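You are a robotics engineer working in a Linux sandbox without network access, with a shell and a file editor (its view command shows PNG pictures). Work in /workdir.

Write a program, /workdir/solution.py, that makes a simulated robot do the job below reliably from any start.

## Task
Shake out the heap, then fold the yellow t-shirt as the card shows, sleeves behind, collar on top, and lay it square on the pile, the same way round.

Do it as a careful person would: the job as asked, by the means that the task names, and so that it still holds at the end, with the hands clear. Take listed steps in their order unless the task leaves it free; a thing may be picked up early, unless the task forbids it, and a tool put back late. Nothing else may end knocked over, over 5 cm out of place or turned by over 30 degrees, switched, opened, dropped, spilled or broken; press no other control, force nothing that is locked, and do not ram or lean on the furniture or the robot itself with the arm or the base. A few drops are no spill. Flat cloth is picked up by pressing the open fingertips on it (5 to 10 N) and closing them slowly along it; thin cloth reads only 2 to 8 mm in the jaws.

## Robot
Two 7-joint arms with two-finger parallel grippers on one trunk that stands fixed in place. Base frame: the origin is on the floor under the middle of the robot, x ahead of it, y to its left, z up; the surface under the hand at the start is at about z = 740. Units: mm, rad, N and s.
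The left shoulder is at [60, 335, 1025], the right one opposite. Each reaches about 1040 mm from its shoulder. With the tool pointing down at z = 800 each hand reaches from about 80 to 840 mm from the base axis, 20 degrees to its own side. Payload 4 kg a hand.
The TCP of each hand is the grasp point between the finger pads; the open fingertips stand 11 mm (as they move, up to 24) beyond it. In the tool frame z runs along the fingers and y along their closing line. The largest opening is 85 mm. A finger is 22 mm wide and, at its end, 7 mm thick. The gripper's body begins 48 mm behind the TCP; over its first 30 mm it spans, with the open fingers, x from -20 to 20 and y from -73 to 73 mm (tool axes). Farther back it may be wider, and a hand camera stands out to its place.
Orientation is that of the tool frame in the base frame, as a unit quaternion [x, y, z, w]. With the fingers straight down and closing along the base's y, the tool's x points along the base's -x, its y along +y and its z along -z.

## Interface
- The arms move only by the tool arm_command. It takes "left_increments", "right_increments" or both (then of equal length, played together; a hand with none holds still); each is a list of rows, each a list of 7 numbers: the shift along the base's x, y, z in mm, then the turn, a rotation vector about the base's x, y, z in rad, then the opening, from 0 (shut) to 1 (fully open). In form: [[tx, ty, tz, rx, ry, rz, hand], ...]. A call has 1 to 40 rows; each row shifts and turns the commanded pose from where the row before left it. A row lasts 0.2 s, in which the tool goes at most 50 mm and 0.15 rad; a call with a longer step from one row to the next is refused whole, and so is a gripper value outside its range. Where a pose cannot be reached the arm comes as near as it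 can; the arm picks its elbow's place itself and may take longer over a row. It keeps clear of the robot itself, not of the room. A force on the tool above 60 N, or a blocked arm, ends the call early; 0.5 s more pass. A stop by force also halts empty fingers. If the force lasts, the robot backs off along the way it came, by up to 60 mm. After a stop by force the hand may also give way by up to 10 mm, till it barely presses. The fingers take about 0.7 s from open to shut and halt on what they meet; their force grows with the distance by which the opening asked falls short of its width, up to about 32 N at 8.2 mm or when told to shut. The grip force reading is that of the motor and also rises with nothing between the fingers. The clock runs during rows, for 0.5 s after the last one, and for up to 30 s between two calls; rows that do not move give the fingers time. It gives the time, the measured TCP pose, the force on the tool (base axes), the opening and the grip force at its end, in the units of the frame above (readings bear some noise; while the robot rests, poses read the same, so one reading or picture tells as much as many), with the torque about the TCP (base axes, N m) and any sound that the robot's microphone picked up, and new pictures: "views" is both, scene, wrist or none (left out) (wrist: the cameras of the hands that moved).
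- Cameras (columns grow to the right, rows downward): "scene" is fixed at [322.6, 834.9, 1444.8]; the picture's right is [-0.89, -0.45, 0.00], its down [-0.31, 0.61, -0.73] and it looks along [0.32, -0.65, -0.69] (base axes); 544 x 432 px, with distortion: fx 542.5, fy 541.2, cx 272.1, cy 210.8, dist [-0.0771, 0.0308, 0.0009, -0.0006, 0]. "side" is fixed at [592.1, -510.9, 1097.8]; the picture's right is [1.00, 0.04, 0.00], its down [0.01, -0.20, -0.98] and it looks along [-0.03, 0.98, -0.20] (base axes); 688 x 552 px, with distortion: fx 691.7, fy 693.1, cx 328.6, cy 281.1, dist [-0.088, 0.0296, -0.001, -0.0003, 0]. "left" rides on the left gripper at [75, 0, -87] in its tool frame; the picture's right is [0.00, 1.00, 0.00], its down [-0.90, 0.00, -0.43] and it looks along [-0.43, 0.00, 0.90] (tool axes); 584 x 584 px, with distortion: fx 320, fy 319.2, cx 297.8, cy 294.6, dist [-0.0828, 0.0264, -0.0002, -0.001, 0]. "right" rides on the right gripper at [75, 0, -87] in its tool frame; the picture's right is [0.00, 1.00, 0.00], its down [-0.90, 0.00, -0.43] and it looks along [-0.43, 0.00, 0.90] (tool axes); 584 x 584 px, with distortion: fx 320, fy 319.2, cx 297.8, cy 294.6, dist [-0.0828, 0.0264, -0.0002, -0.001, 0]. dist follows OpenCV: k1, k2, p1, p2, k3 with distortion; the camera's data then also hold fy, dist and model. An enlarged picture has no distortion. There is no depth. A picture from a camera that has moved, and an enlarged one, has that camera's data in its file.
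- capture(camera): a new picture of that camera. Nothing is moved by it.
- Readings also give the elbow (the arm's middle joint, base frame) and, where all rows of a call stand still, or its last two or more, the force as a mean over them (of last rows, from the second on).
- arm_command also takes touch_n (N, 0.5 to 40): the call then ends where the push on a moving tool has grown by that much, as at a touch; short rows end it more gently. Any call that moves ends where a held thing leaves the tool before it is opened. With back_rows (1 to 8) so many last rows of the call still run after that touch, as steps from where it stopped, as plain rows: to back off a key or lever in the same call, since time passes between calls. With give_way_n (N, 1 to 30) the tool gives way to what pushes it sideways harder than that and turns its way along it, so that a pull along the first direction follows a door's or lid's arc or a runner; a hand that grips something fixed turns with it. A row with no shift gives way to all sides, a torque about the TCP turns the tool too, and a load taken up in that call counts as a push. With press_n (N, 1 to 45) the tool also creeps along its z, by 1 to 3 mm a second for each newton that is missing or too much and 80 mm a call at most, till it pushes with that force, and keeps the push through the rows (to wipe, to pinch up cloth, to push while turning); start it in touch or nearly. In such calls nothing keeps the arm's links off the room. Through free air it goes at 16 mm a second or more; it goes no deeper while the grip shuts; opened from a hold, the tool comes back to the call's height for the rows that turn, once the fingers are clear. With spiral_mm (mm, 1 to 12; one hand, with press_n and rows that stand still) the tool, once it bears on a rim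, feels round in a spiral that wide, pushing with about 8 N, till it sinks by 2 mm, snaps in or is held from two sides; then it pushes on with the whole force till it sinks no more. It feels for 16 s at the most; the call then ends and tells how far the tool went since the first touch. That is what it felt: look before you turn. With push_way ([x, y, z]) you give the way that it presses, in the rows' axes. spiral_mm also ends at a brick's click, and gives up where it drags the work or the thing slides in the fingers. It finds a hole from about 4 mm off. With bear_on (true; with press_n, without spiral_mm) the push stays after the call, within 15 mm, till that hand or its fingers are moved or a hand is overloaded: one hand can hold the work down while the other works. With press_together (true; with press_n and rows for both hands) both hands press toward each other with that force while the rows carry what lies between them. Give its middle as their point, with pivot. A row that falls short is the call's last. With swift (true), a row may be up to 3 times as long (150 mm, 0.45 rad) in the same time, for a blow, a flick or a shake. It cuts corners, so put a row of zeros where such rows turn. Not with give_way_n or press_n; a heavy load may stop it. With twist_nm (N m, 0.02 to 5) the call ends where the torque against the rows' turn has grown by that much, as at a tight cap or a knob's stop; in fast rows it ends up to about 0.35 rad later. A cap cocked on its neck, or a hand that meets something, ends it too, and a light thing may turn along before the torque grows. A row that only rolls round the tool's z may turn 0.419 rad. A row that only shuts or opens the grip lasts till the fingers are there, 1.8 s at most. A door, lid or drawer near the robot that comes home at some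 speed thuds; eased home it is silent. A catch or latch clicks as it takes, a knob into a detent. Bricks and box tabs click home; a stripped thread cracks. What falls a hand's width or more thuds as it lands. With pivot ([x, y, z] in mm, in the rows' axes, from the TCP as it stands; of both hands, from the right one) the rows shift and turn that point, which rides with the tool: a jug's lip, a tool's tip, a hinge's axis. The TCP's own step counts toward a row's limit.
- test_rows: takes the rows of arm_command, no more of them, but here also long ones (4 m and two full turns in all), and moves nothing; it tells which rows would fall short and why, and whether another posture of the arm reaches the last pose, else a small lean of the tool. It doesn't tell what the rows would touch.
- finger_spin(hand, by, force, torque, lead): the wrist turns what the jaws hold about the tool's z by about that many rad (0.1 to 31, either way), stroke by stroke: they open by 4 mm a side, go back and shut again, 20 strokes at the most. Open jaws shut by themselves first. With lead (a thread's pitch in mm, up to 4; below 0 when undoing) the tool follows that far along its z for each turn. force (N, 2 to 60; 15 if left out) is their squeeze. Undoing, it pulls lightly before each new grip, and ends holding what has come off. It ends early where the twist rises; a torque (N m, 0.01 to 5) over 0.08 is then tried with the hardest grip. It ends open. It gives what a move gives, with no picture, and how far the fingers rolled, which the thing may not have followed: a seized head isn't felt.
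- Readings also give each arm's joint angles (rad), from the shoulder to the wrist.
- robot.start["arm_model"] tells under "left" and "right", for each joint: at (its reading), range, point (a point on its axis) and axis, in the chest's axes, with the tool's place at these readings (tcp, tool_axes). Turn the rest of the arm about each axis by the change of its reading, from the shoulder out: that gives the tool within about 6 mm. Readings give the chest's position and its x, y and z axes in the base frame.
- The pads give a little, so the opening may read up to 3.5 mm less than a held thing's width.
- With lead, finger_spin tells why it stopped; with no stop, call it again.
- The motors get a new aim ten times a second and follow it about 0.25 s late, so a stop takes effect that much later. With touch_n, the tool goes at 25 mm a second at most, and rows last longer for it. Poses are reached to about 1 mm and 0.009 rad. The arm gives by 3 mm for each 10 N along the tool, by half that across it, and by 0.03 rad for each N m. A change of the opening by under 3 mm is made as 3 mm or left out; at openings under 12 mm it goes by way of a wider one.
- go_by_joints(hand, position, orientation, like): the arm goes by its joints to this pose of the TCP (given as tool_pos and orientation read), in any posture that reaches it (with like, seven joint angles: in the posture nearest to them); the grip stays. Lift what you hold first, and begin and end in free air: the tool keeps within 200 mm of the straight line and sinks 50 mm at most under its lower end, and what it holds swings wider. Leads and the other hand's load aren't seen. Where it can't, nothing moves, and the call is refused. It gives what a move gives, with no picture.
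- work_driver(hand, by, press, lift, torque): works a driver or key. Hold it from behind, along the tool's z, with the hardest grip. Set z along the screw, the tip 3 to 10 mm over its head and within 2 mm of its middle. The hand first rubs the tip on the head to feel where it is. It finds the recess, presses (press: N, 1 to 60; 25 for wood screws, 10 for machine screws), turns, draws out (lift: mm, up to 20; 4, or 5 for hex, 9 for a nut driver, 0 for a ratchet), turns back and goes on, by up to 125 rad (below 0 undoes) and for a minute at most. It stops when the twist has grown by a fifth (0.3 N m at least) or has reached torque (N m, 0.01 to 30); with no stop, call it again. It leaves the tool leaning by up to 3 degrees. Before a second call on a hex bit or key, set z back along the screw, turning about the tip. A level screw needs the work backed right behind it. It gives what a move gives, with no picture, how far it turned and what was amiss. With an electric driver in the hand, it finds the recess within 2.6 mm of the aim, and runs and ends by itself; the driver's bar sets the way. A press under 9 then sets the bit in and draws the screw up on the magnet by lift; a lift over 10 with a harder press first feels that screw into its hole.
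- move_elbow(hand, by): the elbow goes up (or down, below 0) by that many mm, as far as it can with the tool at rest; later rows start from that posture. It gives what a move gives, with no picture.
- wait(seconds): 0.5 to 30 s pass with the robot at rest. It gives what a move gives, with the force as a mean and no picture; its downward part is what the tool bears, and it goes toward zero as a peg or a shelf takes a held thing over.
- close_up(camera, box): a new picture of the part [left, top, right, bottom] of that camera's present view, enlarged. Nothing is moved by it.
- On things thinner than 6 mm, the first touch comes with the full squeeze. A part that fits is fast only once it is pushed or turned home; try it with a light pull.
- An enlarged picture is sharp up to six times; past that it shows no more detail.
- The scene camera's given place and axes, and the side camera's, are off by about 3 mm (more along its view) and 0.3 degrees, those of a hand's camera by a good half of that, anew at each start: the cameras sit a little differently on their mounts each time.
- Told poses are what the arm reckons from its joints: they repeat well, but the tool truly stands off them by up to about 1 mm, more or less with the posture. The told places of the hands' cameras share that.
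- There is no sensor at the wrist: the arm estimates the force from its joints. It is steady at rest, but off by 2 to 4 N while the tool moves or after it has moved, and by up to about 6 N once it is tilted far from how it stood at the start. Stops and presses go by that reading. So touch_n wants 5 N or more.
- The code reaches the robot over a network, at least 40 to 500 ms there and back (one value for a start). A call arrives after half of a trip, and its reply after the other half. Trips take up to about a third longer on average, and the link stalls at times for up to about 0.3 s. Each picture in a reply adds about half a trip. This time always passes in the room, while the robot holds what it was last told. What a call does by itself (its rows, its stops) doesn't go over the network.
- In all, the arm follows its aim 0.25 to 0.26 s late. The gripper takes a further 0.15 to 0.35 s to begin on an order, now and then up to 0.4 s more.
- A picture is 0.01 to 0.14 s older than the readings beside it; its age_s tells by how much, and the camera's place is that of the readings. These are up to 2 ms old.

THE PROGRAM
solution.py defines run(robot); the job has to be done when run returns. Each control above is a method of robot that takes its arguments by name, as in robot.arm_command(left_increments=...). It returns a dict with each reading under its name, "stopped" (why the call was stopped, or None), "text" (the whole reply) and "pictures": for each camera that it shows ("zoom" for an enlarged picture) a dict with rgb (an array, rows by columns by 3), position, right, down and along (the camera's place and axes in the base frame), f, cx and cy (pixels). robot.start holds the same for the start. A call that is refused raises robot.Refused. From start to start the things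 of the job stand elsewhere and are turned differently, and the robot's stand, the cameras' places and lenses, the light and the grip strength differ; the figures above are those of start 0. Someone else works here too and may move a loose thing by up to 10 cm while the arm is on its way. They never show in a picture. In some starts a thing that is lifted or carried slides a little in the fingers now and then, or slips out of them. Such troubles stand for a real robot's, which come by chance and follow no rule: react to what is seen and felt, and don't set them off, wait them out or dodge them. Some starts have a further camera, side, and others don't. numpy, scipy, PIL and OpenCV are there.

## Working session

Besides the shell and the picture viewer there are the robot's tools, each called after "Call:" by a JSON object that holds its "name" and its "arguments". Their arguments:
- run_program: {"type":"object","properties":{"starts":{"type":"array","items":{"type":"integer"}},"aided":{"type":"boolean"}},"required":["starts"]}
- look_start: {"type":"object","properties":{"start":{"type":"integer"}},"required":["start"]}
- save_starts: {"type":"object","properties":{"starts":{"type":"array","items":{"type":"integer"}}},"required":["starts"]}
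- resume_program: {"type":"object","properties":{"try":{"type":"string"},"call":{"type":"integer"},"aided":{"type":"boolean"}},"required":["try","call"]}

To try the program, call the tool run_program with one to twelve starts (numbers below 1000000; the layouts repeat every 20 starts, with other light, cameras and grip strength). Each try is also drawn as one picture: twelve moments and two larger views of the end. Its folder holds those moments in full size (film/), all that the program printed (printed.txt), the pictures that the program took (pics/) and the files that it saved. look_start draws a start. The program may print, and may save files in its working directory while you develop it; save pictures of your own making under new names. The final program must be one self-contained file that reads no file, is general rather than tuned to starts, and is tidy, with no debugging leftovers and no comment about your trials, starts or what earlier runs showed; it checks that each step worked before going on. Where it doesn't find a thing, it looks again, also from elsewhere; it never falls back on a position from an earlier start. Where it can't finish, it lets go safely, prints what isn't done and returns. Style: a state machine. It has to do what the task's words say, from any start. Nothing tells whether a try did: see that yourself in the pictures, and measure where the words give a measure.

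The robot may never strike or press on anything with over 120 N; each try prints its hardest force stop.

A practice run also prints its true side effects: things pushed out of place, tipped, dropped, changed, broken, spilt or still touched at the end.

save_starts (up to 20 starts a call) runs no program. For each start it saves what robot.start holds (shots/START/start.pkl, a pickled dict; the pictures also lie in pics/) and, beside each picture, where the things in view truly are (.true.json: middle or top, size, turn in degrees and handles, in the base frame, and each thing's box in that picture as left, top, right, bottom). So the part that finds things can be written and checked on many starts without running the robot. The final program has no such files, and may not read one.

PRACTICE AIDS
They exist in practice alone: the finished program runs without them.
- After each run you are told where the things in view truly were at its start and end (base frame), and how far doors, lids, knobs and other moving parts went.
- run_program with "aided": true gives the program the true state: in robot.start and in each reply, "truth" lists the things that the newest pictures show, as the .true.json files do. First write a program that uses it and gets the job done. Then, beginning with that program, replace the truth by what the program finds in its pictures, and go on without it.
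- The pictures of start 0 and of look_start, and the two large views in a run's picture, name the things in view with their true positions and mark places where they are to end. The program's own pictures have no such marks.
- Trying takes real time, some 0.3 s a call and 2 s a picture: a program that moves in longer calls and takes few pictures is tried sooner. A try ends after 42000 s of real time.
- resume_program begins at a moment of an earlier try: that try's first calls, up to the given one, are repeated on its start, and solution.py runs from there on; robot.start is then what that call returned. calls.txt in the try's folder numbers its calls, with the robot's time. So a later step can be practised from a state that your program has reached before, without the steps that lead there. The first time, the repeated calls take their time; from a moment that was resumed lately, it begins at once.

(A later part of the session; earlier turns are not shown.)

```bash
cd /workdir; ls; ls dev; wc -l src/*.py; cat dev/build.sh
```

```text
__pycache__
dev
out
pics
runs
shots
solution.py
src
src_009
src_011
src_012
src_013
src_014
src_015
src_016
src_017
src_018
src_019
start0
build.sh
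cam.py
conv.py
dry3.py
exp10.py
exp11.py
exp12.py
exp13.py
exp14.py
exp5.py
exp6.py
exp7.py
exp8.py
exp9.py
exp_base.py
exp_t.py
fake.py
fake2.py
lg.py
lib0.py
lib1.py
lib2.py
mk_layouts.py
mont.py
ov.py
p1.py
p2.py
p3.py
raw.py
sheet.py
sol.py
st.py
t_axis.py
t_band.py
t_edges.py
t_face.py
t_face2.py
t_fan.py
t_fan2.py
t_fin.py
t_hang.py
t_hang2.py
t_hem.py
t_hem2.py
t_hem3.py
t_hem4.py
t_hemset.py
t_len.py
t_pack.py
t_place.py
t_place2.py
t_place3.py
t_same.py
t_seg.py
t_seq.py
t_side.py
t_skew.py
t_strip.py
t_track.py
t_vis.py
v.py
w.py
   79 src/a_head.py
  190 src/b_vision.py
  243 src/c_arms.py
  616 src/d_job.py
 1128 total
#!/bin/bash
cd /workdir; cat src/a_head.py src/b_vision.py src/c_arms.py src/d_job.py > ${OUT:-solution.py}
if [ -n "$1" ]; then cat dev/exp_base.py dev/$1.py >> ${OUT:-solution.py}; fi
```

```bash
cd /workdir; cat src/a_head.py; cat src/d_job.py
```

```text
"""Shake out a heaped t-shirt, fold it as the card shows and lay it on the pile.

Lengths are in mm and angles in degrees, in the robot's base frame.
"""
import contextlib
import enum
import itertools
import math
from dataclasses import dataclass
from functools import partial

import cv2
import numpy as np
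from scipy import ndimage
from scipy.spatial.transform import Rotation

HANDS = ("left", "right")
UP = np.array([0.0, 0.0, 1.0])
TABLE = 740.0

# The shirt lying flat, the folded size that the card gives, and how far size and place may be off.
SHIRT_LENGTH, SHIRT_WIDTH = 440.0, 320.0
SLEEVE_TIP = (90.0, 245.0)          # below the top, and out from the middle
FOLDED_LENGTH, FOLDED_WIDTH = 220.0, 180.0
TOLERANCE = 25.0


# ---------------------------------------------------------------- geometry

def unit(angle):
    return np.array([math.cos(math.radians(angle)), math.sin(math.radians(angle))])


def heading(vector):
    return math.degrees(math.atan2(vector[1], vector[0]))


def wrap(angle, period=360.0):
    return (angle + period / 2) % period - period / 2


def norm(vector):
    return float(np.linalg.norm(vector))


@dataclass
class Frame:
    """A place and a direction on the table; "across" counts to the left of it."""
    origin: np.ndarray
    angle: float

    @property
    def ahead(self):
        return unit(self.angle)

    @property
    def left(self):
        return unit(self.angle + 90)

    def at(self, along, across=0.0):
        return self.origin + self.ahead * along + self.left * across

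    def local(self, points):
        offset = np.asarray(points) - self.origin
        return offset @ self.ahead, offset @ self.left


@dataclass
class Box(Frame):
    """A rectangle about its middle, with its length along the direction."""
    length: float
    width: float

    def distance(self, points):
        along, across = self.local(points)
        return np.hypot(np.maximum(abs(along) - self.length / 2, 0),
                        np.maximum(abs(across) - self.width / 2, 0))


# --------------------------------------------------------------------- job

SIDES = (-1, 1)                               # the robot's right, then its left
UPPER_HALF = np.arange(60.0, 221.0, 20.0)     # stations below the collar at which the width is read


class State(enum.Enum):
    SURVEY = "find the pile, the card and the table's edge"
    ASSESS = "find the shirt"
    SHAKE = "shake out the heap"
    SPREAD = "lay the shirt flat, face down"
    FOLD_SLEEVE = "fold a side in with its sleeve"
    FOLD_CORNER = "fold a side in at the hem"
    FOLD_HEM = "fold the hem up to the collar"
    TURN_OVER = "turn the shirt over onto the pile"
    INSPECT = "check the shirt on the pile"
    LAY_AGAIN = "lay the shirt square on the pile"
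    DONE = "done"


class GiveUp(Exception):
    """The job can't be finished."""


def both(frame, along, z, spacing, yaws, leans=((0.0, 0.0), (0.0, 0.0))):
    """Poses of the two hands side by side across the frame, the left one on its left."""
    return {hand: within_reach(hand, pose(frame.at(along, side * spacing / 2), z, yaw, lean))
            for hand, side, yaw, lean in zip(HANDS, (1, -1), yaws, leans)}


def at_height(points, z):
    return np.column_stack([points, np.full(len(points), z)])


class Job:
    MAX_VISITS = {State.SHAKE: 14, State.SPREAD: 12, State.TURN_OVER: 5, State.ASSESS: 40}
    RIGHT_REST = pose((470, -150), 1020, 30, unit(30) * 5)
    LEFT_REST = pose((400, 760), 1120, 45)
    RIGHT_HAND_LIMIT = 400.0        # the y beyond which the right arm gets in the left one's way
    TIP_GRIP = (50.0, 20.0)         # opening, and how far in from the edge the pinch is set
    HEM_GRIP = (40.0, 16.0)
    CROSS_GRIP = (28.0, 10.0)
    SLEEVE_GRIP = (32.0, 10.0)
    CORNER_GRIP = (28.0, 8.0)
    STRIP_GRIP, STRIP_SPACING = (36.0, 13.0), 110.0
    PACKET_GRIP, PACKET_SPACING = (56.0, 16.0), 110.0
    PILE_GRIP = (36.0, 10.0)         # shallow, so as not to catch the shirt below
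    SHAKE_SPACING = 440.0
    SHAKE_PATH = ((165, 1175), (175, 1080), (310, 910), (450, 815), (570, 790))
    CARD_MARGIN = 10.0
    FIRST_HALF_WIDTH, STRIP_WIDTH = 95.0, 181.0
    SIDE_SLANT = 0.05
    SIDE_APEX = (0.42, 1.0)
    SIDE_RELEASE = 40.0
    SIDE_GIVE = 7.0
    CORNER_TURN, CORNER_OVER, CORNER_SHORT = 45.0, {-1: 27.0, 1: 15.0}, 16.0
    CORNER_APEX, CORNER_RELEASE = 48.0, (15.0, 26.0)
    HEM_HALF, HEM_BEND, HEM_ASKEW, HEM_ASIDE = 225.0, 15.0, 7.0, 3.0
    HEM_RELEASE = (50.0, 14.0)
    MOST_OVERHANG = 25.0
    PACKET_TILTS, PACKET_TOE = (-15.0, 20.0), 12.0
    PILE_LEAN, PILE_FAR, PILE_DIP, PILE_BOW, PILE_NEAR = 10.0, 150.0, 20.0, 30.0, -115.0
    PILE_ASIDE = -3.0
    PILE_RELEASE = (56.0, 36.0, 34.0, 0.0)

    def __init__(self, robot):
        self.robot = robot
        self.arms = Arms(robot)
        self.visits = dict.fromkeys(State, 0)
        self.pile = self.pile_top = self.card = self.edge = None
        self.cloth = self.hem = self.top = self.look_again = None
        self.side = None
        self.corners_done = set()
        self.spreads = 0
        self.face_up = self.face_known = False

    def run(self):
        steps = {State.SURVEY: self.survey, State.ASSESS: self.assess, State.SHAKE: self.shake,
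                 State.SPREAD: self.spread, State.FOLD_SLEEVE: self.fold_sleeve,
                 State.FOLD_CORNER: self.fold_corner, State.FOLD_HEM: self.fold_hem,
                 State.TURN_OVER: self.turn_over, State.INSPECT: self.inspect,
                 State.LAY_AGAIN: self.lay_again}
        state = State.SURVEY
        try:
            while state is not State.DONE:
                self.visits[state] += 1
                if self.visits[state] > self.MAX_VISITS.get(state, 24):
                    raise GiveUp("it was tried too often")
                try:
                    state = self.attempt(state, steps[state])
                except (Trouble, ValueError, self.robot.Refused) as trouble:
                    print(f"Trouble in '{state.value}': {trouble}.")
                    self.put_down()
                    state = State.SURVEY if self.pile is None else State.ASSESS
        except GiveUp as reason:
            self.put_down()
            print(f"Not done: {state.value}, and what follows it: {reason}.")

    def attempt(self, state, step):
        """Do a step and tell the next; a missed pinch is tried again after a new look."""
        try:
            return step()
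        except Missed as missed:
            print(f"Missed in '{state.value}': {missed}.")
            if state in (State.SHAKE, State.SPREAD) or self.arms.misses > 3:
                return State.ASSESS
            self.look_again()
            return state

    def grip(self, usual):
        """Opening and inset of a pinch; each miss makes them larger."""
        return np.add(usual, np.multiply((6, 9), self.arms.misses % 4))

    # ---- looking

    def look(self, y=390.0, level=TABLE + 2):
        """The shirt, seen by the left hand's camera from above the table at that y, or from elsewhere."""
        self.look_again = partial(self.look, y, level)
        for point in ((492, y), (502, 600), (462, 150)):
            over = within_reach("left", pose(point, 1200, 0, (8, 0)))
            self.arms.move(Way({"left": over, "right": self.RIGHT_REST}, opening=FULL_OPENING))
            self.arms.unwind()
            cloth = Plan(self.arms.picture("left"), level).shirt()
            if cloth is not None:
                low, high = cloth.outline.min(0) - 40, cloth.outline.max(0) + 40
                corners = list(itertools.product(*zip(low, high)))
                cloth = Plan(self.arms.picture("left", at_height(corners, level)), level).shirt()
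            if cloth is not None:
                self.cloth = cloth
                return cloth
        raise GiveUp("the shirt isn't to be seen on the table")

    def view_pile(self, point):
        """An enlarged picture of the pile's place from above that point."""
        over = within_reach("right", pose(point - [58, 0], 1130, 0, (8, 0)))
        self.arms.move(Way({"right": over}, opening=FULL_OPENING))
        self.arms.unwind()
        corners = [self.pile.at(along, across) for along in (-170, 170) for across in (-170, 170)]
        return self.arms.picture("right", at_height(corners, self.pile_top))

    def find_pile(self):
        """Place, direction and height of the top shirt, from two views a step apart."""
        self.pile_top = self.pile_top or TABLE + 50
        for point in ((440, -60), (560, -200), (620, 20)):
            over = within_reach("right", pose(point, 1110, 0, (10, 0)))
            self.arms.move(Way({"right": over}, opening=FULL_OPENING))
            top = Plan(self.arms.picture("right"), self.pile_top).pile_top()
            if top is None:
                continue
            self.pile = top.box(0)
            pictures = [self.view_pile(self.pile.origin + [0, step]) for step in (-130, 0)]
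            tops = [Plan(picture, self.pile_top).pile_top() for picture in pictures]
            if None in tops:
                continue
            eyes = [np.asarray(picture["position"]) for picture in pictures]
            rays = [(top.middle - eye[:2]) / (eye[2] - self.pile_top) for top, eye in zip(tops, eyes)]
            self.pile_top += (tops[0].middle[1] - tops[1].middle[1]) / (rays[0][1] - rays[1][1])
            top = Plan(pictures[1], self.pile_top).pile_top()
            self.pile_top += 9      # the outline lies below the rounded top
            boxes = [top.box(about) for about in (0, 90, 180, 270)]
            self.pile = max((box for box in boxes if box.length > box.width), key=top.neckline)
            return
        self.pile = None
        raise GiveUp("the pile isn't to be seen")

    def level_at(self, point):
        return self.pile_top if self.pile.distance(point) < 30 else TABLE

    def free_depth(self, low, high):
        """The x up to which the table is free between these values of y."""
        near = self.card[(self.card[:, 1] > low) & (self.card[:, 1] < high)]
        return near[:, 0].min(initial=850.0)

    def flat_place(self):
        """Where the hem is to lie: clear of card and pile, within reach, and the collar on the table."""
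        board = Box(self.pile.origin, self.pile.angle, 255, 255)
        best = (math.inf, None)
        for angle, y in itertools.product(range(-20, 21, 2), range(300, 521, 10)):
            line = Frame(np.array([self.edge + 16.0, y]), angle)
            line.origin[1] -= 220 * line.ahead[1]
            along, across = line.local(self.card)
            room = along[abs(across) < SHIRT_WIDTH / 2 + 12].min(initial=math.inf) - self.CARD_MARGIN
            hem = Frame(line.at(min(room, SHIRT_LENGTH)), angle)
            tips = np.array([hem.at(SLEEVE_TIP[0] - SHIRT_LENGTH, side * SLEEVE_TIP[1]) for side in (-1, 1)])
            right_side = [tips[0], hem.at(-280, -210), *(hem.at(-s, -SHIRT_WIDTH / 2) for s in (0, 80, 160))]
            reach, wrist = (norm(hem.at(-15, across) - SHOULDERS["right"][:2]) for across in (-60, -325))
            overhang = self.edge - hem.at(-SHIRT_LENGTH)[0]
            cost = (0.5 * max(overhang + 15, 0) + 0.6 * max(overhang - 35, 0)
                    + 0.8 * max(self.edge + 40 - tips[:, 0].min(), 0)
                    + 10 * max(25 - board.distance(right_side).min(), 0)
                    + 0.6 * max(wrist - 730, 0) + 10 * max(reach - 975, 0) + 0.4 * abs(angle) + 0.02 * y)
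            if cost < best[0]:
                best = (cost, hem)
        return best[1]

    def find_top(self, hem):
        """The middle of the flat shirt's top edge, pointing down to the hem."""
        axis = self.cloth.middle_line(hem, np.arange(-230.0, -39.0, 10.0))
        along, across = axis.local(self.cloth.outline)
        points = [self.cloth.outline[np.argmin(np.where(abs(across - side * 55) < 35, along, 0))]
                  for side in (-1, 1)]
        neck = np.mean(points, 0)
        if neck[0] < self.edge + 2:
            return Frame(axis.at(-SHIRT_LENGTH + 5), axis.angle)
        return Frame(neck, heading(axis.at(-60) - neck))

    def lies_flat(self, hem):
        """Whether the shirt lies fully open, its hem away from the robot."""
        if abs(wrap(hem.angle)) > 30:
            return False
        top = self.find_top(hem)
        length = top.local(hem.origin)[0]
        body = self.cloth.sides(top, np.arange(210.0, length - 30, 10.0))
        across = top.local(self.cloth.outline)[1]
        return (length > SHIRT_LENGTH - 50 and np.ptp(body, axis=1).min() > SHIRT_WIDTH - 30
                and min(across.max(), -across.min()) > SHIRT_WIDTH / 2 - 5)

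    # ---- moving cloth

    def put_down(self):
        """Lay whatever is still held on the free part of the table, and lift the hands."""
        arms = self.arms
        for _ in range(3):
            try:
                held = [hand for hand in HANDS if arms.holds(hand)]
                idle = [hand for hand in HANDS if hand not in held]
                if idle:
                    arms.move(Way(arms.offset(idle), opening=40),
                              Way({h: arms.offset([h], up=max(900 - arms.pose[h][2], 0))[h] for h in idle}))
                if held:
                    self.lay_loose(held)
                return
            except (Trouble, self.robot.Refused) as trouble:
                print(f"Trouble in putting the shirt down: {trouble}.")

    def lay_loose(self, held):
        """Let go of what lies on the table; trail what hangs out along its free strip first."""
        arms = self.arms
        middle = np.mean([arms.pose[hand][:3] for hand in held], 0)
        if middle[2] > TABLE + 130 or self.pile.distance(middle[:2]) < 30:
            x = self.sideways_line().origin[0] - (70 if "right" in held else 0)
            path = [(middle[:2], 1175), *((np.array([x, y]), z) for y, z in self.SHAKE_PATH)]
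            if len(held) == 1:
                hand, = held
                aside = {"right": self.RIGHT_REST} if hand == "left" else {"left": self.LEFT_REST}
                ways = [{hand: within_reach(hand, pose(place, z, 30))} for place, z in path]
                arms.move(Way(aside), *map(Way, ways))
            else:
                arms.move(*(Way(arms.offset(held, place - middle[:2], z - middle[2])) for place, z in path))
        elif middle[2] > TABLE + 40:
            arms.move(Way(arms.offset(held, up=TABLE + 30 - middle[2]), step=25))
        arms.let_go(held, 50)

    def shake_between(self, poses):
        """Flick what hangs from both hands to and fro."""
        back = {hand: shifted(target, (-70, 0)) for hand, target in poses.items()}
        self.arms.carry(*(Way(p, step=140) for p in (poses, back, back, poses, poses, back, back, poses, poses)),
                        swift=True)

    def arc(self, goals, height, count):
        """Ways along an arch of that height from where the hands are."""
        ways = []
        for part in np.linspace(0, 1, count + 1)[1:]:
            share = 0.3 * (1 - math.cos(math.pi * part)) + 0.4 * part
< truncated lines 344-425 >
...rms.let_go(HANDS, 60)
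        return State.ASSESS

    def spread(self):
        arms, hem = self.arms, self.hem
        self.face_known = False
        self.spreads += 1
        place = self.flat_place()
        # Which hand takes which corner decides the face that comes to lie on top.
        crossed = self.face_up
        line = hem.angle + (-90 if crossed else 90)
        direct = abs(wrap(line - 90)) < 115
        if not direct:
            crossed, line = not crossed, line + 180
        line = 90 + wrap(line - 90)
        opening, inset = self.grip(self.CROSS_GRIP if crossed else self.HEM_GRIP)
        sides = np.array([-1, 1] if crossed else [1, -1])
        if crossed:
            # A pinch across the very corner turns over without leaving a band along the hem.
            outline = self.cloth.rounded(4)
            outward = [unit(hem.angle + side * 45) for side in sides]
            points = [outline[np.argmax(outline @ way)] - way * inset for way in outward]
            askew = sides * 45
            yaws = line - 180 * (line + askew > 165)
            held, sweep = (inset + opening / 2) * 0.7 + 30, 30
            spacing = min(SHIRT_WIDTH - 1.41 * (inset + opening / 4), norm(points[0] - points[1]) + 10)
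        else:
            yaws = np.full(2, line if line < 135 else line - 180)
            points = self.cloth.grip_points(hem, inset, np.ptp(self.cloth.sides(hem, [-25])) - 44)
            askew = np.array([0, 40 if line > 135 else 0])
            held, sweep = inset + opening / 2, 0
            spacing = norm(points[0] - points[1])
            spacing += np.clip(SHIRT_WIDTH - 48 - spacing, -4, 12)
        try:
            targets = {hand: pinch_pose(hand, point, TABLE, yaw)
                       for hand, point, yaw in zip(HANDS, points, yaws + askew)}
        except Trouble:
            return State.SHAKE
        arms.pinch(targets, opening)
        yaws = yaws + 90 - line
        start_yaws = np.array([targets[hand][3] for hand in HANDS])
        front = Frame(np.array([480.0, 370.0]), 0)
        halfway = Frame((np.mean(points, 0) + [520, 370]) / 2, 0.4 * (line - 90))
        arms.move(Way(arms.offset(HANDS, up=40), step=20),
                  Way(both(halfway, 0, 930, spacing, 0.4 * start_yaws + 0.6 * yaws, ((0, 0), unit(60) * 20))),
                  Way(both(front, 0, 1220, spacing, yaws)))
        self.shake_between(both(front, 0, 1220, spacing, yaws))
        if not direct:
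            line = self.sideways_line(230)
            arms.move(*(Way(both(line, along, z, spacing, yaws - 90))
                        for along, z in ((-200, 1210), (-260, 1120), (-230, 950), (0, TABLE + 25))))
            arms.let_go(HANDS, opening)
            self.face_up, self.face_known = self.face_up != crossed, True
            return State.ASSESS
        behind = Frame(place.at((self.edge - 55 - place.origin[0]) / place.ahead[0]), 0)
        yaws_there, leans = yaws + place.angle, (place.ahead * 20, (0, 0))
        end = Way(both(place, -held, TABLE + 12, spacing, yaws_there, leans), step=25)
        arms.carry(Way(both(behind, 0, 1200, spacing, yaws)), Way(both(behind, 0, 1050, spacing, yaws)),
                   Way(both(place, -held - 60, 800, spacing, yaws_there, leans), step=110), end, swift=True)
        arms.let_go(HANDS, opening, place.ahead * sweep)
        return State.ASSESS

    def reach(self, side, stations):
        """How far out that side of the shirt lies, at these distances below its top."""
        return side * self.cloth.sides(self.top, stations)[:, max(side, 0)]

    def strip_width(self):
        return float(np.median(self.reach(-1, UPPER_HALF) + self.reach(1, UPPER_HALF)))

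    def hem_corner(self, side):
        """The outermost point of that side near the hem, and how far out it lies."""
        outline = self.cloth.rounded(6)
        outline = outline[self.top.local(outline)[0] > 280]
        if not len(outline):
            raise Trouble("the shirt no longer lies at full length")
        corner = outline[np.argmax(outline @ (self.top.left * side + 0.2 * self.top.ahead))]
        return corner, side * self.top.local(corner)[1]

    def next_fold(self):
        """Look, and tell what is still to be folded in."""
        self.look()
        for self.side in SIDES:
            if self.reach(self.side, UPPER_HALF[:5]).max() > FOLDED_WIDTH / 2 + 40:
                return State.FOLD_SLEEVE
        self.top.origin = self.cloth.middle_line(self.top, UPPER_HALF).at(140) - 140 * self.top.ahead
        width = self.strip_width()
        if abs(width - FOLDED_WIDTH) > 50:
            raise Trouble("the sides didn't fold in to the card's width")
        for self.side in SIDES:
            if self.hem_corner(self.side)[1] - width / 2 > (40 if self.side in self.corners_done else 5):
                return State.FOLD_CORNER
        self.top = self.cloth.middle_line(self.top, UPPER_HALF)
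        return State.FOLD_HEM

    def carry_edge(self, ways, opening, sweep=(0.0, 0.0)):
        """Carry what the left hand holds and let go; the next look tells if it slipped out early."""
        with contextlib.suppress(Slipped):
            self.arms.move(*ways)
        self.arms.let_go(["left"], opening, sweep)
        return self.next_fold()

    def fold_sleeve(self):
        """Carry the sleeve across; the side follows it most of the way to the hem."""
        top, side = self.top, self.side
        out = top.left * side
        opening, inset = self.grip(self.SLEEVE_GRIP)
        board = Box(self.pile.origin, self.pile.angle, 250, 250)
        outline = self.cloth.rounded(10)
        outline = outline[(top.local(outline)[0] < 200) & (outline[:, 0] > self.edge + 25)]
        point = outline[np.argmax(outline @ out)] - out * inset
        while board.distance(point + out * opening / 2) < 18:
            point -= out * 3
        self.arms.pinch({"left": pinch_pose("left", point, TABLE, top.angle)}, opening)
        half = self.FIRST_HALF_WIDTH
        if side == SIDES[1]:
            # The second side makes up the width, as far as the collar stays in the middle.
            half = np.clip(self.STRIP_WIDTH - np.median(self.reach(-side, UPPER_HALF[:3])), 82, 96)
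        radius = side * top.local(point)[1] - half - self.SIDE_GIVE
        across = -2 * radius * (out + top.ahead * self.SIDE_SLANT)
        share, rise = self.SIDE_APEX
        path = ((0.3 * share, 0.65 * rise * radius), (share, rise * radius), (1, self.SIDE_RELEASE))
        return self.carry_edge([Way({"left": pose(point + across * part, TABLE + z, top.angle)}, step=28)
                                for part, z in path], opening)

    def fold_corner(self):
        top, side = self.top, self.side
        out = top.left * side
        opening, inset = self.grip(self.CORNER_GRIP)
        corner, reach = self.hem_corner(side)
        self.arms.pinch({"left": pinch_pose("left", corner - out * inset, TABLE, top.angle, 28)}, opening)
        self.corners_done.add(side)
        length = self.cloth.ends(top, 0, 40)[1]
        across = (self.strip_width() - min(reach + 20, SHIRT_WIDTH / 2) + inset + opening / 2 + 2
                  - self.CORNER_OVER[side])
        height, sweep = self.CORNER_RELEASE
        goal = pose(top.at(length - self.CORNER_SHORT, side * across), TABLE + height,
                    top.angle + side * self.CORNER_TURN, top.ahead * 22 + out * 35)
        return self.carry_edge(self.arc({"left": goal}, self.CORNER_APEX, 8), opening, -out * sweep)

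    def draw_onto_table(self, targets, hem):
        """Pull the strip by its held hem toward the card; folded over the table's edge, it would fall."""
        x, y = np.mean(list(targets.values()), 0)[:2]
        overhang = self.edge - self.top.at(hem - SHIRT_LENGTH)[0]
        draw = min(overhang - self.MOST_OVERHANG, self.free_depth(y - 75, y + 75) - 8 - x)
        if draw < 5:
            return targets
        ahead = self.top.ahead
        targets = {hand: shifted(target, ahead * draw) for hand, target in targets.items()}
        drawn = {hand: within_reach(hand, target + pose((0, 0), 32, 0, ahead * 15)) for hand, target in targets.items()}
        self.arms.carry(Way(self.arms.offset(HANDS, up=15), step=15), Way(drawn, step=15))
        self.top = Frame(self.top.at(draw), self.top.angle)
        return targets

    def fold_hem(self):
        arms, top = self.arms, self.top
        opening, inset = self.grip(self.STRIP_GRIP)
        points = self.cloth.grip_points(top, inset, self.STRIP_SPACING)
        hem = top.local(np.mean(points, 0))[0] + inset
        targets = {hand: pinch_pose(hand, point, TABLE + 3, top.angle + 90, tilt)
                   for hand, point, tilt in zip(HANDS, points, self.PACKET_TILTS)}
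        arms.pinch(targets, opening)
        targets = self.draw_onto_table(targets, hem)
        top = self.top
        height, sweep = self.HEM_RELEASE
        landing = hem - 2 * self.HEM_HALF + self.HEM_BEND + inset + opening / 2
        goals = {}
        for hand, side, tilt in zip(HANDS, (1, -1), self.PACKET_TILTS):
            place = top.at(landing + side * self.HEM_ASKEW / 2,
                           self.HEM_ASIDE + side * (self.STRIP_SPACING / 2 - 1))
            yaw = 2 * (top.angle + 90) - targets[hand][3]
            goals[hand] = within_reach(hand, pose(place, TABLE + height, yaw, unit(yaw) * tilt))
        try:
            arms.carry(*self.arc(goals, 145 - height / 2, 12))
        except Slipped as slipped:
            print(f"The hem slipped: {slipped}.")
            if top.local(arms.pose["left"][:2])[0] > landing + 120:
                back = {hand: shifted(target, top.ahead * -opening / 2, 15) for hand, target in targets.items()}
                arms.move(*self.arc(back, 0.3 * norm(back["left"][:2] - arms.pose["left"][:2]), 12))
                arms.let_go(HANDS, opening, top.ahead * 15)
                return self.next_fold()
            arms.move(Way(goals, step=25))
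        arms.let_go(HANDS, opening, top.ahead * -sweep)
        cloth = self.look(top.at(FOLDED_LENGTH)[1], TABLE + 14)
        fold, width = cloth.ends(top, 0, 50)[1], cloth.box(top.angle).width
        if abs(hem - self.HEM_HALF - fold) > 45 or width > FOLDED_WIDTH + 45:
            raise Trouble("the hem didn't come to lie at the collar")
        return State.TURN_OVER

    def lay_on_pile(self, toward_fold, level, grip, thickness=1.0):
        """Lift the packet by its fold and draw it onto the pile from the far side."""
        arms = self.arms
        opening, inset = grip
        fold = self.cloth.ends(toward_fold, 0, 50)[1]
        stations = fold - np.arange(20.0, 171.0, 10.0)
        on_table = sum(toward_fold.at(station)[0] > self.edge + 10 for station in stations)
        axis = self.cloth.middle_line(toward_fold, stations[:max(on_table, 6)])
        left, right = sorted(self.cloth.grip_points(axis, inset, self.PACKET_SPACING), key=lambda p: -p[1])
        start = Frame((left + right) / 2, wrap(axis.angle, 180))
        targets = {hand: pinch_pose(hand, point, level, start.angle + 90, tilt)
                   for hand, point, tilt in zip(HANDS, (left, right), self.PACKET_TILTS)}
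        arms.pinch(targets, opening, thickness=thickness)
        tilts = np.array([targets[hand][4:] @ start.left for hand in HANDS])
        skew = (left - right) @ axis.ahead
        held = inset + opening / 2
        hanging = FOLDED_LENGTH + 5 - held
        high = self.pile_top + hanging + 40

        def over(frame, along, z, collar, toe=1.0, lean=0.0):
            """The hands' poses with the collar lying behind (-1), below (0) or ahead of them (1)."""
            leans = [frame.left * tilt + frame.ahead * lean
                     for tilt in tilts + np.array([-1, 1]) * self.PACKET_TOE * toe]
            poses = both(frame, along, z, self.PACKET_SPACING, [frame.angle + 90] * 2, leans)
            # Each hand keeps its own distance from the collar, so that the shirt hangs plumb.
            turn = math.pi / 2 * collar
            return {hand: shifted(poses[hand], frame.ahead * -math.sin(turn) * side * skew / 2,
                                  math.cos(turn) * side * skew / 2) for hand, side in zip(HANDS, (1, -1))}

        pile = Frame(self.pile.at(0, self.PILE_ASIDE), self.pile.angle)
        collar = -round(axis.ahead @ start.ahead)
        arms.carry(Way(over(start, 8 * collar, level + 37, collar, 0), step=18),
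                   Way(over(start, 50 * collar, level + 132, collar / 2, 0.5)),
                   Way(over(start, 70 * collar, high, 0)), Way(over(pile, self.PILE_FAR, high, 0), step=35))
        # The ends dip behind the pile; its edge then draws both halves taut.
        opening, height, sweep, rise = self.PILE_RELEASE
        first, last = np.array([self.PILE_FAR, hanging - self.PILE_DIP]), np.array([held + self.PILE_NEAR, height])
        ways = []
        for part in np.linspace(0, 1, 9):
            along, z = first + (last - first) * part + [0, 0.63 * self.PILE_BOW * math.sin(math.pi * part)]
            ways.append(Way(over(pile, along, self.pile_top + z, part, 1 - part, self.PILE_LEAN * part), step=20))
        arms.carry(*ways)
        arms.let_go(HANDS, opening, pile.ahead * -sweep, rise)
        return State.INSPECT

    def turn_over(self):
        self.find_pile()
        return self.lay_on_pile(self.top, TABLE + 8, self.PACKET_GRIP, 1.0 if self.arms.misses else 4.0)

    def look_on_pile(self):
        self.look_again = self.look_on_pile
        self.arms.move(Way({"left": pose((600, 400), 1000, 45)}, opening=FULL_OPENING))
        self.cloth = Plan(self.view_pile(self.pile.origin), self.pile_top + 16).shirt()
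        if self.cloth is None:
            raise Trouble("the shirt isn't on the pile")
        return self.cloth

    def inspect(self):
        cloth, pile = self.look_on_pile(), self.pile
        box = cloth.box(pile.angle)
        size = max(abs(box.length - pile.length), abs(box.width - pile.width))
        shift = max(map(abs, pile.local(box.origin)))
        turn = abs(wrap(box.angle - pile.angle))
        if size > 1.6 * TOLERANCE:
            raise Trouble("the shirt has come unfolded on the pile")
        square = shift + turn < TOLERANCE
        if not square and not self.visits[State.LAY_AGAIN]:
            return State.LAY_AGAIN
        print(f"The shirt is {box.width:.0f} x {box.length:.0f} mm, "
              f"{shift:.0f} mm and {turn:.0f} degrees off the pile.")
        for done, what in ((size < TOLERANCE, "it hasn't the size of the others"),
                           (square, "it doesn't lie square on the pile"),
                           (cloth.neckline(pile) > 0.4, "its collar doesn't show in the middle")):
            if not done:
                print(f"Not done: {what}.")
        return State.DONE

    def lay_again(self):
        return self.lay_on_pile(self.cloth.box(self.pile.angle + 180), self.pile_top + 10, self.PILE_GRIP)


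def run(robot):
    Job(robot).run()
```

```bash
cd /workdir; sed -n 260,350p src/d_job.py; cat src/c_arms.py
```

```text
    def arc(self, goals, height, count):
        """Ways along an arch of that height from where the hands are."""
        ways = []
        for part in np.linspace(0, 1, count + 1)[1:]:
            share = 0.3 * (1 - math.cos(math.pi * part)) + 0.4 * part
            lift = height * math.sin(math.pi * part)
            start = self.arms.pose
            ways.append(Way({hand: within_reach(hand, shifted(start[hand] + (goal - start[hand]) * share, up=lift))
                             for hand, goal in goals.items()}))
        return ways

    def sideways_line(self, y=0.0):
        """A line along the table's free strip, with the left hand to go on its far side."""
        middle = min((self.edge + self.free_depth(170, 520)) / 2 - 12, 535)
        return Frame(np.array([middle, y]), -90)

    # ---- states

    def survey(self):
        self.arms.move(Way({"left": pose((492, 400), 1200, 0, (8, 0)), "right": self.RIGHT_REST},
                           opening=FULL_OPENING))
        plan = Plan(self.arms.picture("left"), TABLE)
        self.edge = plan.table_edge()
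        self.card = plan.card()
        if self.card is None:
            self.card = np.empty((0, 2))
        self.find_pile()
        if abs(wrap(self.pile.angle)) > 60:
            raise GiveUp("the pile points a way that the hands can't lay a shirt")
        return State.ASSESS

    def assess(self):
        cloth = self.look()
        hem = self.hem = cloth.hem()
        if hem is None:
            return State.SHAKE
        extent = -hem.local(cloth.outline)[0].min()
        short = extent < SHIRT_LENGTH - 80 and hem.at(-extent)[0] > self.edge + 10
        if not self.face_known:
            if short:
                # A top that has flopped over shows the other face than the rest.
                self.face_up = cloth.neckline(hem) < 0.4
            else:
                self.face_up = cloth.neckline(Frame(hem.origin, hem.angle + 180)) > 0.52
        if self.face_up or short or not self.lies_flat(hem):
            return State.SPREAD if self.spreads < 4 else State.SHAKE
        self.top = self.find_top(hem)
        self.side, self.corners_done = -1, set()
        return State.FOLD_SLEEVE

    def heap_grips(self, inset):
        """Pinch poses at the two corners within reach that lie widest apart; misses lead on to others."""
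        pairs = itertools.combinations(self.cloth.corners(self.edge + 15), 2)
        pairs = [(right, left) for right, left in pairs if norm(left - right) > 150]
        pairs.sort(key=lambda p: 3 * max(p[0][1] - self.RIGHT_HAND_LIMIT, 0) - norm(p[1] - p[0]))
        for right, left in pairs[self.arms.misses // 2:]:
            line = heading(left - right)
            points = (left - unit(line) * inset, right + unit(line) * inset)
            with contextlib.suppress(Trouble):
                return {hand: pinch_pose(hand, point, self.level_at(point), line)
                        for hand, point in zip(HANDS, points)}
        raise GiveUp("the heap shows no corners to take it by")

    def shake(self):
        arms = self.arms
        self.face_known, self.spreads = False, 0
        opening, inset = self.grip(self.TIP_GRIP)
        targets = self.heap_grips(inset)
        arms.pinch(targets, opening, clearance=135)
        yaws = np.array([90, np.clip(targets["right"][3], -90, 100)])
        front, high = Frame(np.array([520.0, 380.0]), 0), 1185
        spacing = np.clip(norm(targets["left"][:2] - targets["right"][:2]) - 10, 290, 390)
        arms.move(Way(arms.offset(HANDS, up=50), step=25), Way(both(front, 0, high, spacing, yaws)))
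        slack = arms.tension()
        while spacing < self.SHAKE_SPACING and arms.tension() - slack < 4.0:
            spacing = min(spacing + 50, self.SHAKE_SPACING)
            arms.move(Way(both(front, 0, high, spacing, yaws)))
        if arms.tension() - slack >= 4.0:
            spacing -= 25
        self.shake_between(both(front, 0, high, spacing, yaws))
        line = self.sideways_line()
        leans = (unit(0) * 20, unit(75) * 36)
        narrowing = (790, 910, 1080), (min(320, spacing - 20), spacing - 20, spacing)
        arms.move(Way(both(Frame(line.at(-300), -45), 0, high, spacing, yaws - [45, 0], ((0, 0), leans[1]))),
                  *(Way(both(line, -y, z, np.interp(z, *narrowing), yaws - [85, 0], leans))
                    for y, z in self.SHAKE_PATH))
        arms.let_go(HANDS, 60)
        return State.ASSESS

    def spread(self):
        arms, hem = self.arms, self.hem
# -------------------------------------------------------------------- arms
# A pose is [x, y, z, yaw, lean x, lean y] of the shut fingertips. The hand's camera stands
# on the side of the yaw, the jaws close across it, and the fingers point toward the lean.

SHOULDERS = {"left": np.array([60.0, 335.0, 1025.0]), "right": np.array([60.0, -335.0, 1025.0])}
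UPPER_ARM, FOREARM, WRIST_TO_TIP = 420.8, 314.4, 331.5
USUAL_POSTURES = {"left": [0.0, 0.5, 0.0, 1.3, 0.0, 1.4, 0.0], "right": [0.6, 0.5, 0.0, 1.3, 0.0, 1.4, 0.0]}
TCP_TO_TIP = 22.0
FULL_OPENING = 85.0


class Trouble(Exception):
    """A step didn't go as meant; the hands may still hold cloth."""


class Missed(Trouble):
    """A pinch caught too little; the shirt still lies where it did."""


class Slipped(Trouble):
    """Cloth left a hand before it was opened."""


def pose(point, z, yaw, lean=(0.0, 0.0)):
    return np.array([point[0], point[1], z, yaw, lean[0], lean[1]], float)


def shifted(target, sideways=(0.0, 0.0), up=0.0):
    return target + pose(sideways, up, 0.0)


def tilt_of(lean):
    return Rotation.from_rotvec([lean[1], -lean[0], 0.0], degrees=True)


def rotation_of(target):
    return tilt_of(target[4:]) * Rotation.from_euler("ZX", [target[3], 180], degrees=True)


def bearing(hand, point):
    return heading(point[:2] - SHOULDERS[hand][:2])


def reachable(hand, target):
    tilt = math.radians(norm(target[4:]))
    fingers = np.append(unit(heading(target[4:])) * math.sin(tilt), -math.cos(tilt))
    arm = target[:3] - WRIST_TO_TIP * fingers - SHOULDERS[hand]
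    length = norm(arm)
    if not 270 < length < 717:
        return False
    line = arm / length
    upward = UP - line * line[2]
    along = (length ** 2 + UPPER_ARM ** 2 - FOREARM ** 2) / (2 * length)
    elbow = along * line + upward / norm(upward) * math.sqrt(max(UPPER_ARM ** 2 - along ** 2, 0))
    return (arm - elbow) @ fingers / FOREARM > math.cos(1.98)


def within_reach(hand, target):
    """The pose, leaning away from the shoulder as much more as the arm needs."""
    outward = unit(bearing(hand, target))
    for extra in range(80):
        candidate = target + pose((0, 0), 0, 0, outward * extra)
        if reachable(hand, candidate):
            return candidate
    return target


def pinch_pose(hand, point, level, yaw, lean=0.0):
    """The reachable pose nearest to that yaw and lean with both fingertips equally low."""
    options = itertools.product(range(-60, 61, 3), range(-30, 67, 2))
    for turn, tilt in sorted(options, key=lambda o: abs(o[0]) + 0.5 * abs(o[1] - lean)):
        candidate = pose(point, level, yaw + turn, unit(yaw + turn) * tilt)
        if abs(yaw + turn - bearing(hand, point)) < 165 and reachable(hand, shifted(candidate, up=8)):
            return candidate
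    raise Trouble(f"the {hand} hand can't reach {np.round(point)}")


def finger_length(opening):
    """How far the fingertips stand beyond the TCP; they swing forward as they close."""
    return math.sqrt(57.1 ** 2 - (opening / 2 - 5.4) ** 2) - 32.4


@dataclass
class Way:
    """Poses that hands go to together, in steps of at most that length."""
    poses: dict
    step: float = 45.0
    opening: float = None


class Arms:
    PRESS = 7.0

    def __init__(self, robot):
        self.robot = robot
        self.reading = robot.start
        self.opening = {hand: min(robot.start[hand + "_grip_width"], FULL_OPENING) for hand in HANDS}
        self.pose = {}
        self.misses = 0
        self.read_poses(HANDS)

    def measured(self, hand):
        rotation = Rotation.from_quat(self.reading[hand + "_orientation"])
        fingers = rotation.apply(UP)
        tip = np.array(self.reading[hand + "_tool_pos"]) + TCP_TO_TIP * fingers
        lean = unit(heading(fingers)) * math.degrees(math.acos(np.clip(-fingers[2], -1, 1)))
        yaw = heading((tilt_of(lean).inv() * rotation).apply([1, 0, 0]))
        if hand in self.pose:
            near = self.pose[hand][3]
        else:
            roll = math.degrees(self.reading[hand + "_joint angles"][6])
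            near = bearing(hand, tip) + (-roll if hand == "left" else roll)
        return pose(tip, tip[2], near + wrap(yaw - near), lean)

    def read_poses(self, hands):
        self.pose.update({hand: self.measured(hand) for hand in hands})

    def send(self, rows, **options):
        for first in range(0, len(next(iter(rows.values()))), 40):
            self.reading = self.robot.arm_command(
                **{hand + "_increments": rows[hand][first:first + 40] for hand in rows}, **options)
            if self.reading["stopped"]:
                self.read_poses(rows)
                slipped = "left the tool" in self.reading["text"]
                raise (Slipped if slipped else Trouble)(str(self.reading["stopped"]))

    def rows_to(self, hand, target, count):
        poses = np.linspace(self.pose[hand], target, count + 1)
        rotations = [rotation_of(p) for p in poses]
        places = [p[:3] - TCP_TO_TIP * r.apply(UP) for p, r in zip(poses, rotations)]
        return np.array([[*(places[i + 1] - places[i]), *(rotations[i + 1] * rotations[i].inv()).as_rotvec()]
                         for i in range(count)])

    def move(self, *ways, swift=False):
        """Go these ways one after another; tells whether the hands got there."""
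        rows = {hand: [] for hand in HANDS if any(hand in way.poses for way in ways)}
        limits = np.array([49.5, 0.147]) * (3 if swift else 1)
        for way in ways:
            targets = {hand: way.poses.get(hand, self.pose[hand]) for hand in rows}
            farthest = max(norm(targets[hand][:3] - self.pose[hand][:3]) for hand in rows)
            count = max(math.ceil(farthest / way.step), 1)
            while True:
                parts = {hand: self.rows_to(hand, targets[hand], count) for hand in rows}
                sizes = np.linalg.norm(np.vstack(list(parts.values())).reshape(-1, 2, 3), axis=2)
                excess = (sizes / limits).max()
                if excess <= 1:
                    break
                count = max(count + 1, int(count * excess))
            for hand in rows:
                if way.opening is not None and hand in way.poses:
                    self.opening[hand] = way.opening
                rows[hand] += [[*map(float, row), self.opening[hand] / FULL_OPENING] for row in parts[hand]]
                self.pose[hand] = np.array(targets[hand], float)
        self.send(rows, **({"swift": True} if swift else {}))
        if self.shortfall(rows) > 14:
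            self.reading = self.robot.wait(seconds=0.6)
            short = self.shortfall(rows)
            self.read_poses(rows)
            return short < 20
        return True

    def shortfall(self, hands):
        return max(norm(self.measured(hand)[:3] - self.pose[hand][:3]) for hand in hands)

    def carry(self, *ways, swift=False):
        """Move with cloth in both hands."""
        if not self.move(*ways, swift=swift):
            raise Trouble("a hand couldn't follow its way")
        self.check_hold(HANDS)

    def unwind(self):
        """In free air, bring back an arm whose shoulder or wrist has bent through to its other side."""
        for hand in HANDS:
            joints = self.reading[hand + "_joint angles"]
            if min(joints[1], joints[5]) < 0:
                with contextlib.suppress(self.robot.Refused):
                    self.reading = self.robot.go_by_joints(
                        hand=hand, position=list(self.reading[hand + "_tool_pos"]),
                        orientation=list(self.reading[hand + "_orientation"]), like=USUAL_POSTURES[hand])
                self.read_poses([hand])

    def offset(self, hands, sideways=(0.0, 0.0), up=0.0):
        return {hand: within_reach(hand, shifted(self.pose[hand], sideways, up)) for hand in hands}

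    def holds(self, hand):
        return self.opening[hand] == 0 and self.reading[hand + "_grip_width"] > 1.0

    def check_hold(self, hands):
        for hand in hands:
            if not self.holds(hand):
                raise Slipped(f"the {hand} hand holds no cloth")

    def tension(self):
        line = self.pose["left"][:3] - self.pose["right"][:3]
        pull = np.subtract(self.reading["right_wrist_force"], self.reading["left_wrist_force"])
        return float(pull @ line) / norm(line) / 2

    def pinch(self, targets, opening, clearance=100.0, thickness=1.0):
        """Press the open fingertips on the cloth and shut them on at least that thickness."""
        def above(height):
            poses = {}
            for hand, target in targets.items():
                tilt = math.radians(norm(target[4:]))
                lowest = (finger_length(opening) - TCP_TO_TIP) * math.cos(tilt) + 9 * math.sin(tilt)
                poses[hand] = shifted(target, up=height + lowest)
            return poses

        high = {hand: within_reach(hand, target) for hand, target in above(clearance).items()}
        if not self.move(Way(high, opening=opening), Way(above(30)), Way(above(7), step=12)):
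            self.misses += 1
            raise Missed("a hand didn't get to the cloth")
        still = [0.0] * 6
        rows = [still + [opening / FULL_OPENING]] * 5 + [still + [0.0]] * 2
        self.opening.update(dict.fromkeys(targets, 0.0))
        self.send(dict.fromkeys(targets, rows), press_n=self.PRESS, push_way=[0, 0, -1])
        self.read_poses(targets)
        for hand in targets:
            if self.reading[hand + "_grip_width"] <= thickness:
                self.misses += 1
                self.let_go(targets, opening)
                raise Missed(f"the {hand} hand caught too little cloth")
        self.misses = 0

    def let_go(self, hands, opening, sweep=(0.0, 0.0), rise=0.0):
        """Open, brush the pinched edge flat with a low sweep, and lift clear."""
        self.move(Way(self.offset(hands), opening=opening),
                  Way(self.offset(hands, sweep, rise), step=12),
                  Way(self.offset(hands, sweep, rise + 25), step=25),
                  Way(self.offset(hands, sweep, rise + 100)))

    def picture(self, hand, points=None):
        """A picture from that hand's camera, enlarged on those points if any are given."""
        picture = self.robot.capture(camera=hand)["pictures"][hand]
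        if points is not None:
            pixels = project(picture, points)
            side = picture["rgb"].shape[0] - 1
            size = min(np.ptp(pixels, axis=0).max(), side)
            corner = np.clip((pixels.min(0) + pixels.max(0) - size) / 2, 0, side - size)
            box = [int(v) for v in (*corner, *(corner + size))]
            picture = self.robot.close_up(camera=hand, box=box)["pictures"]["zoom"]
        return picture
```

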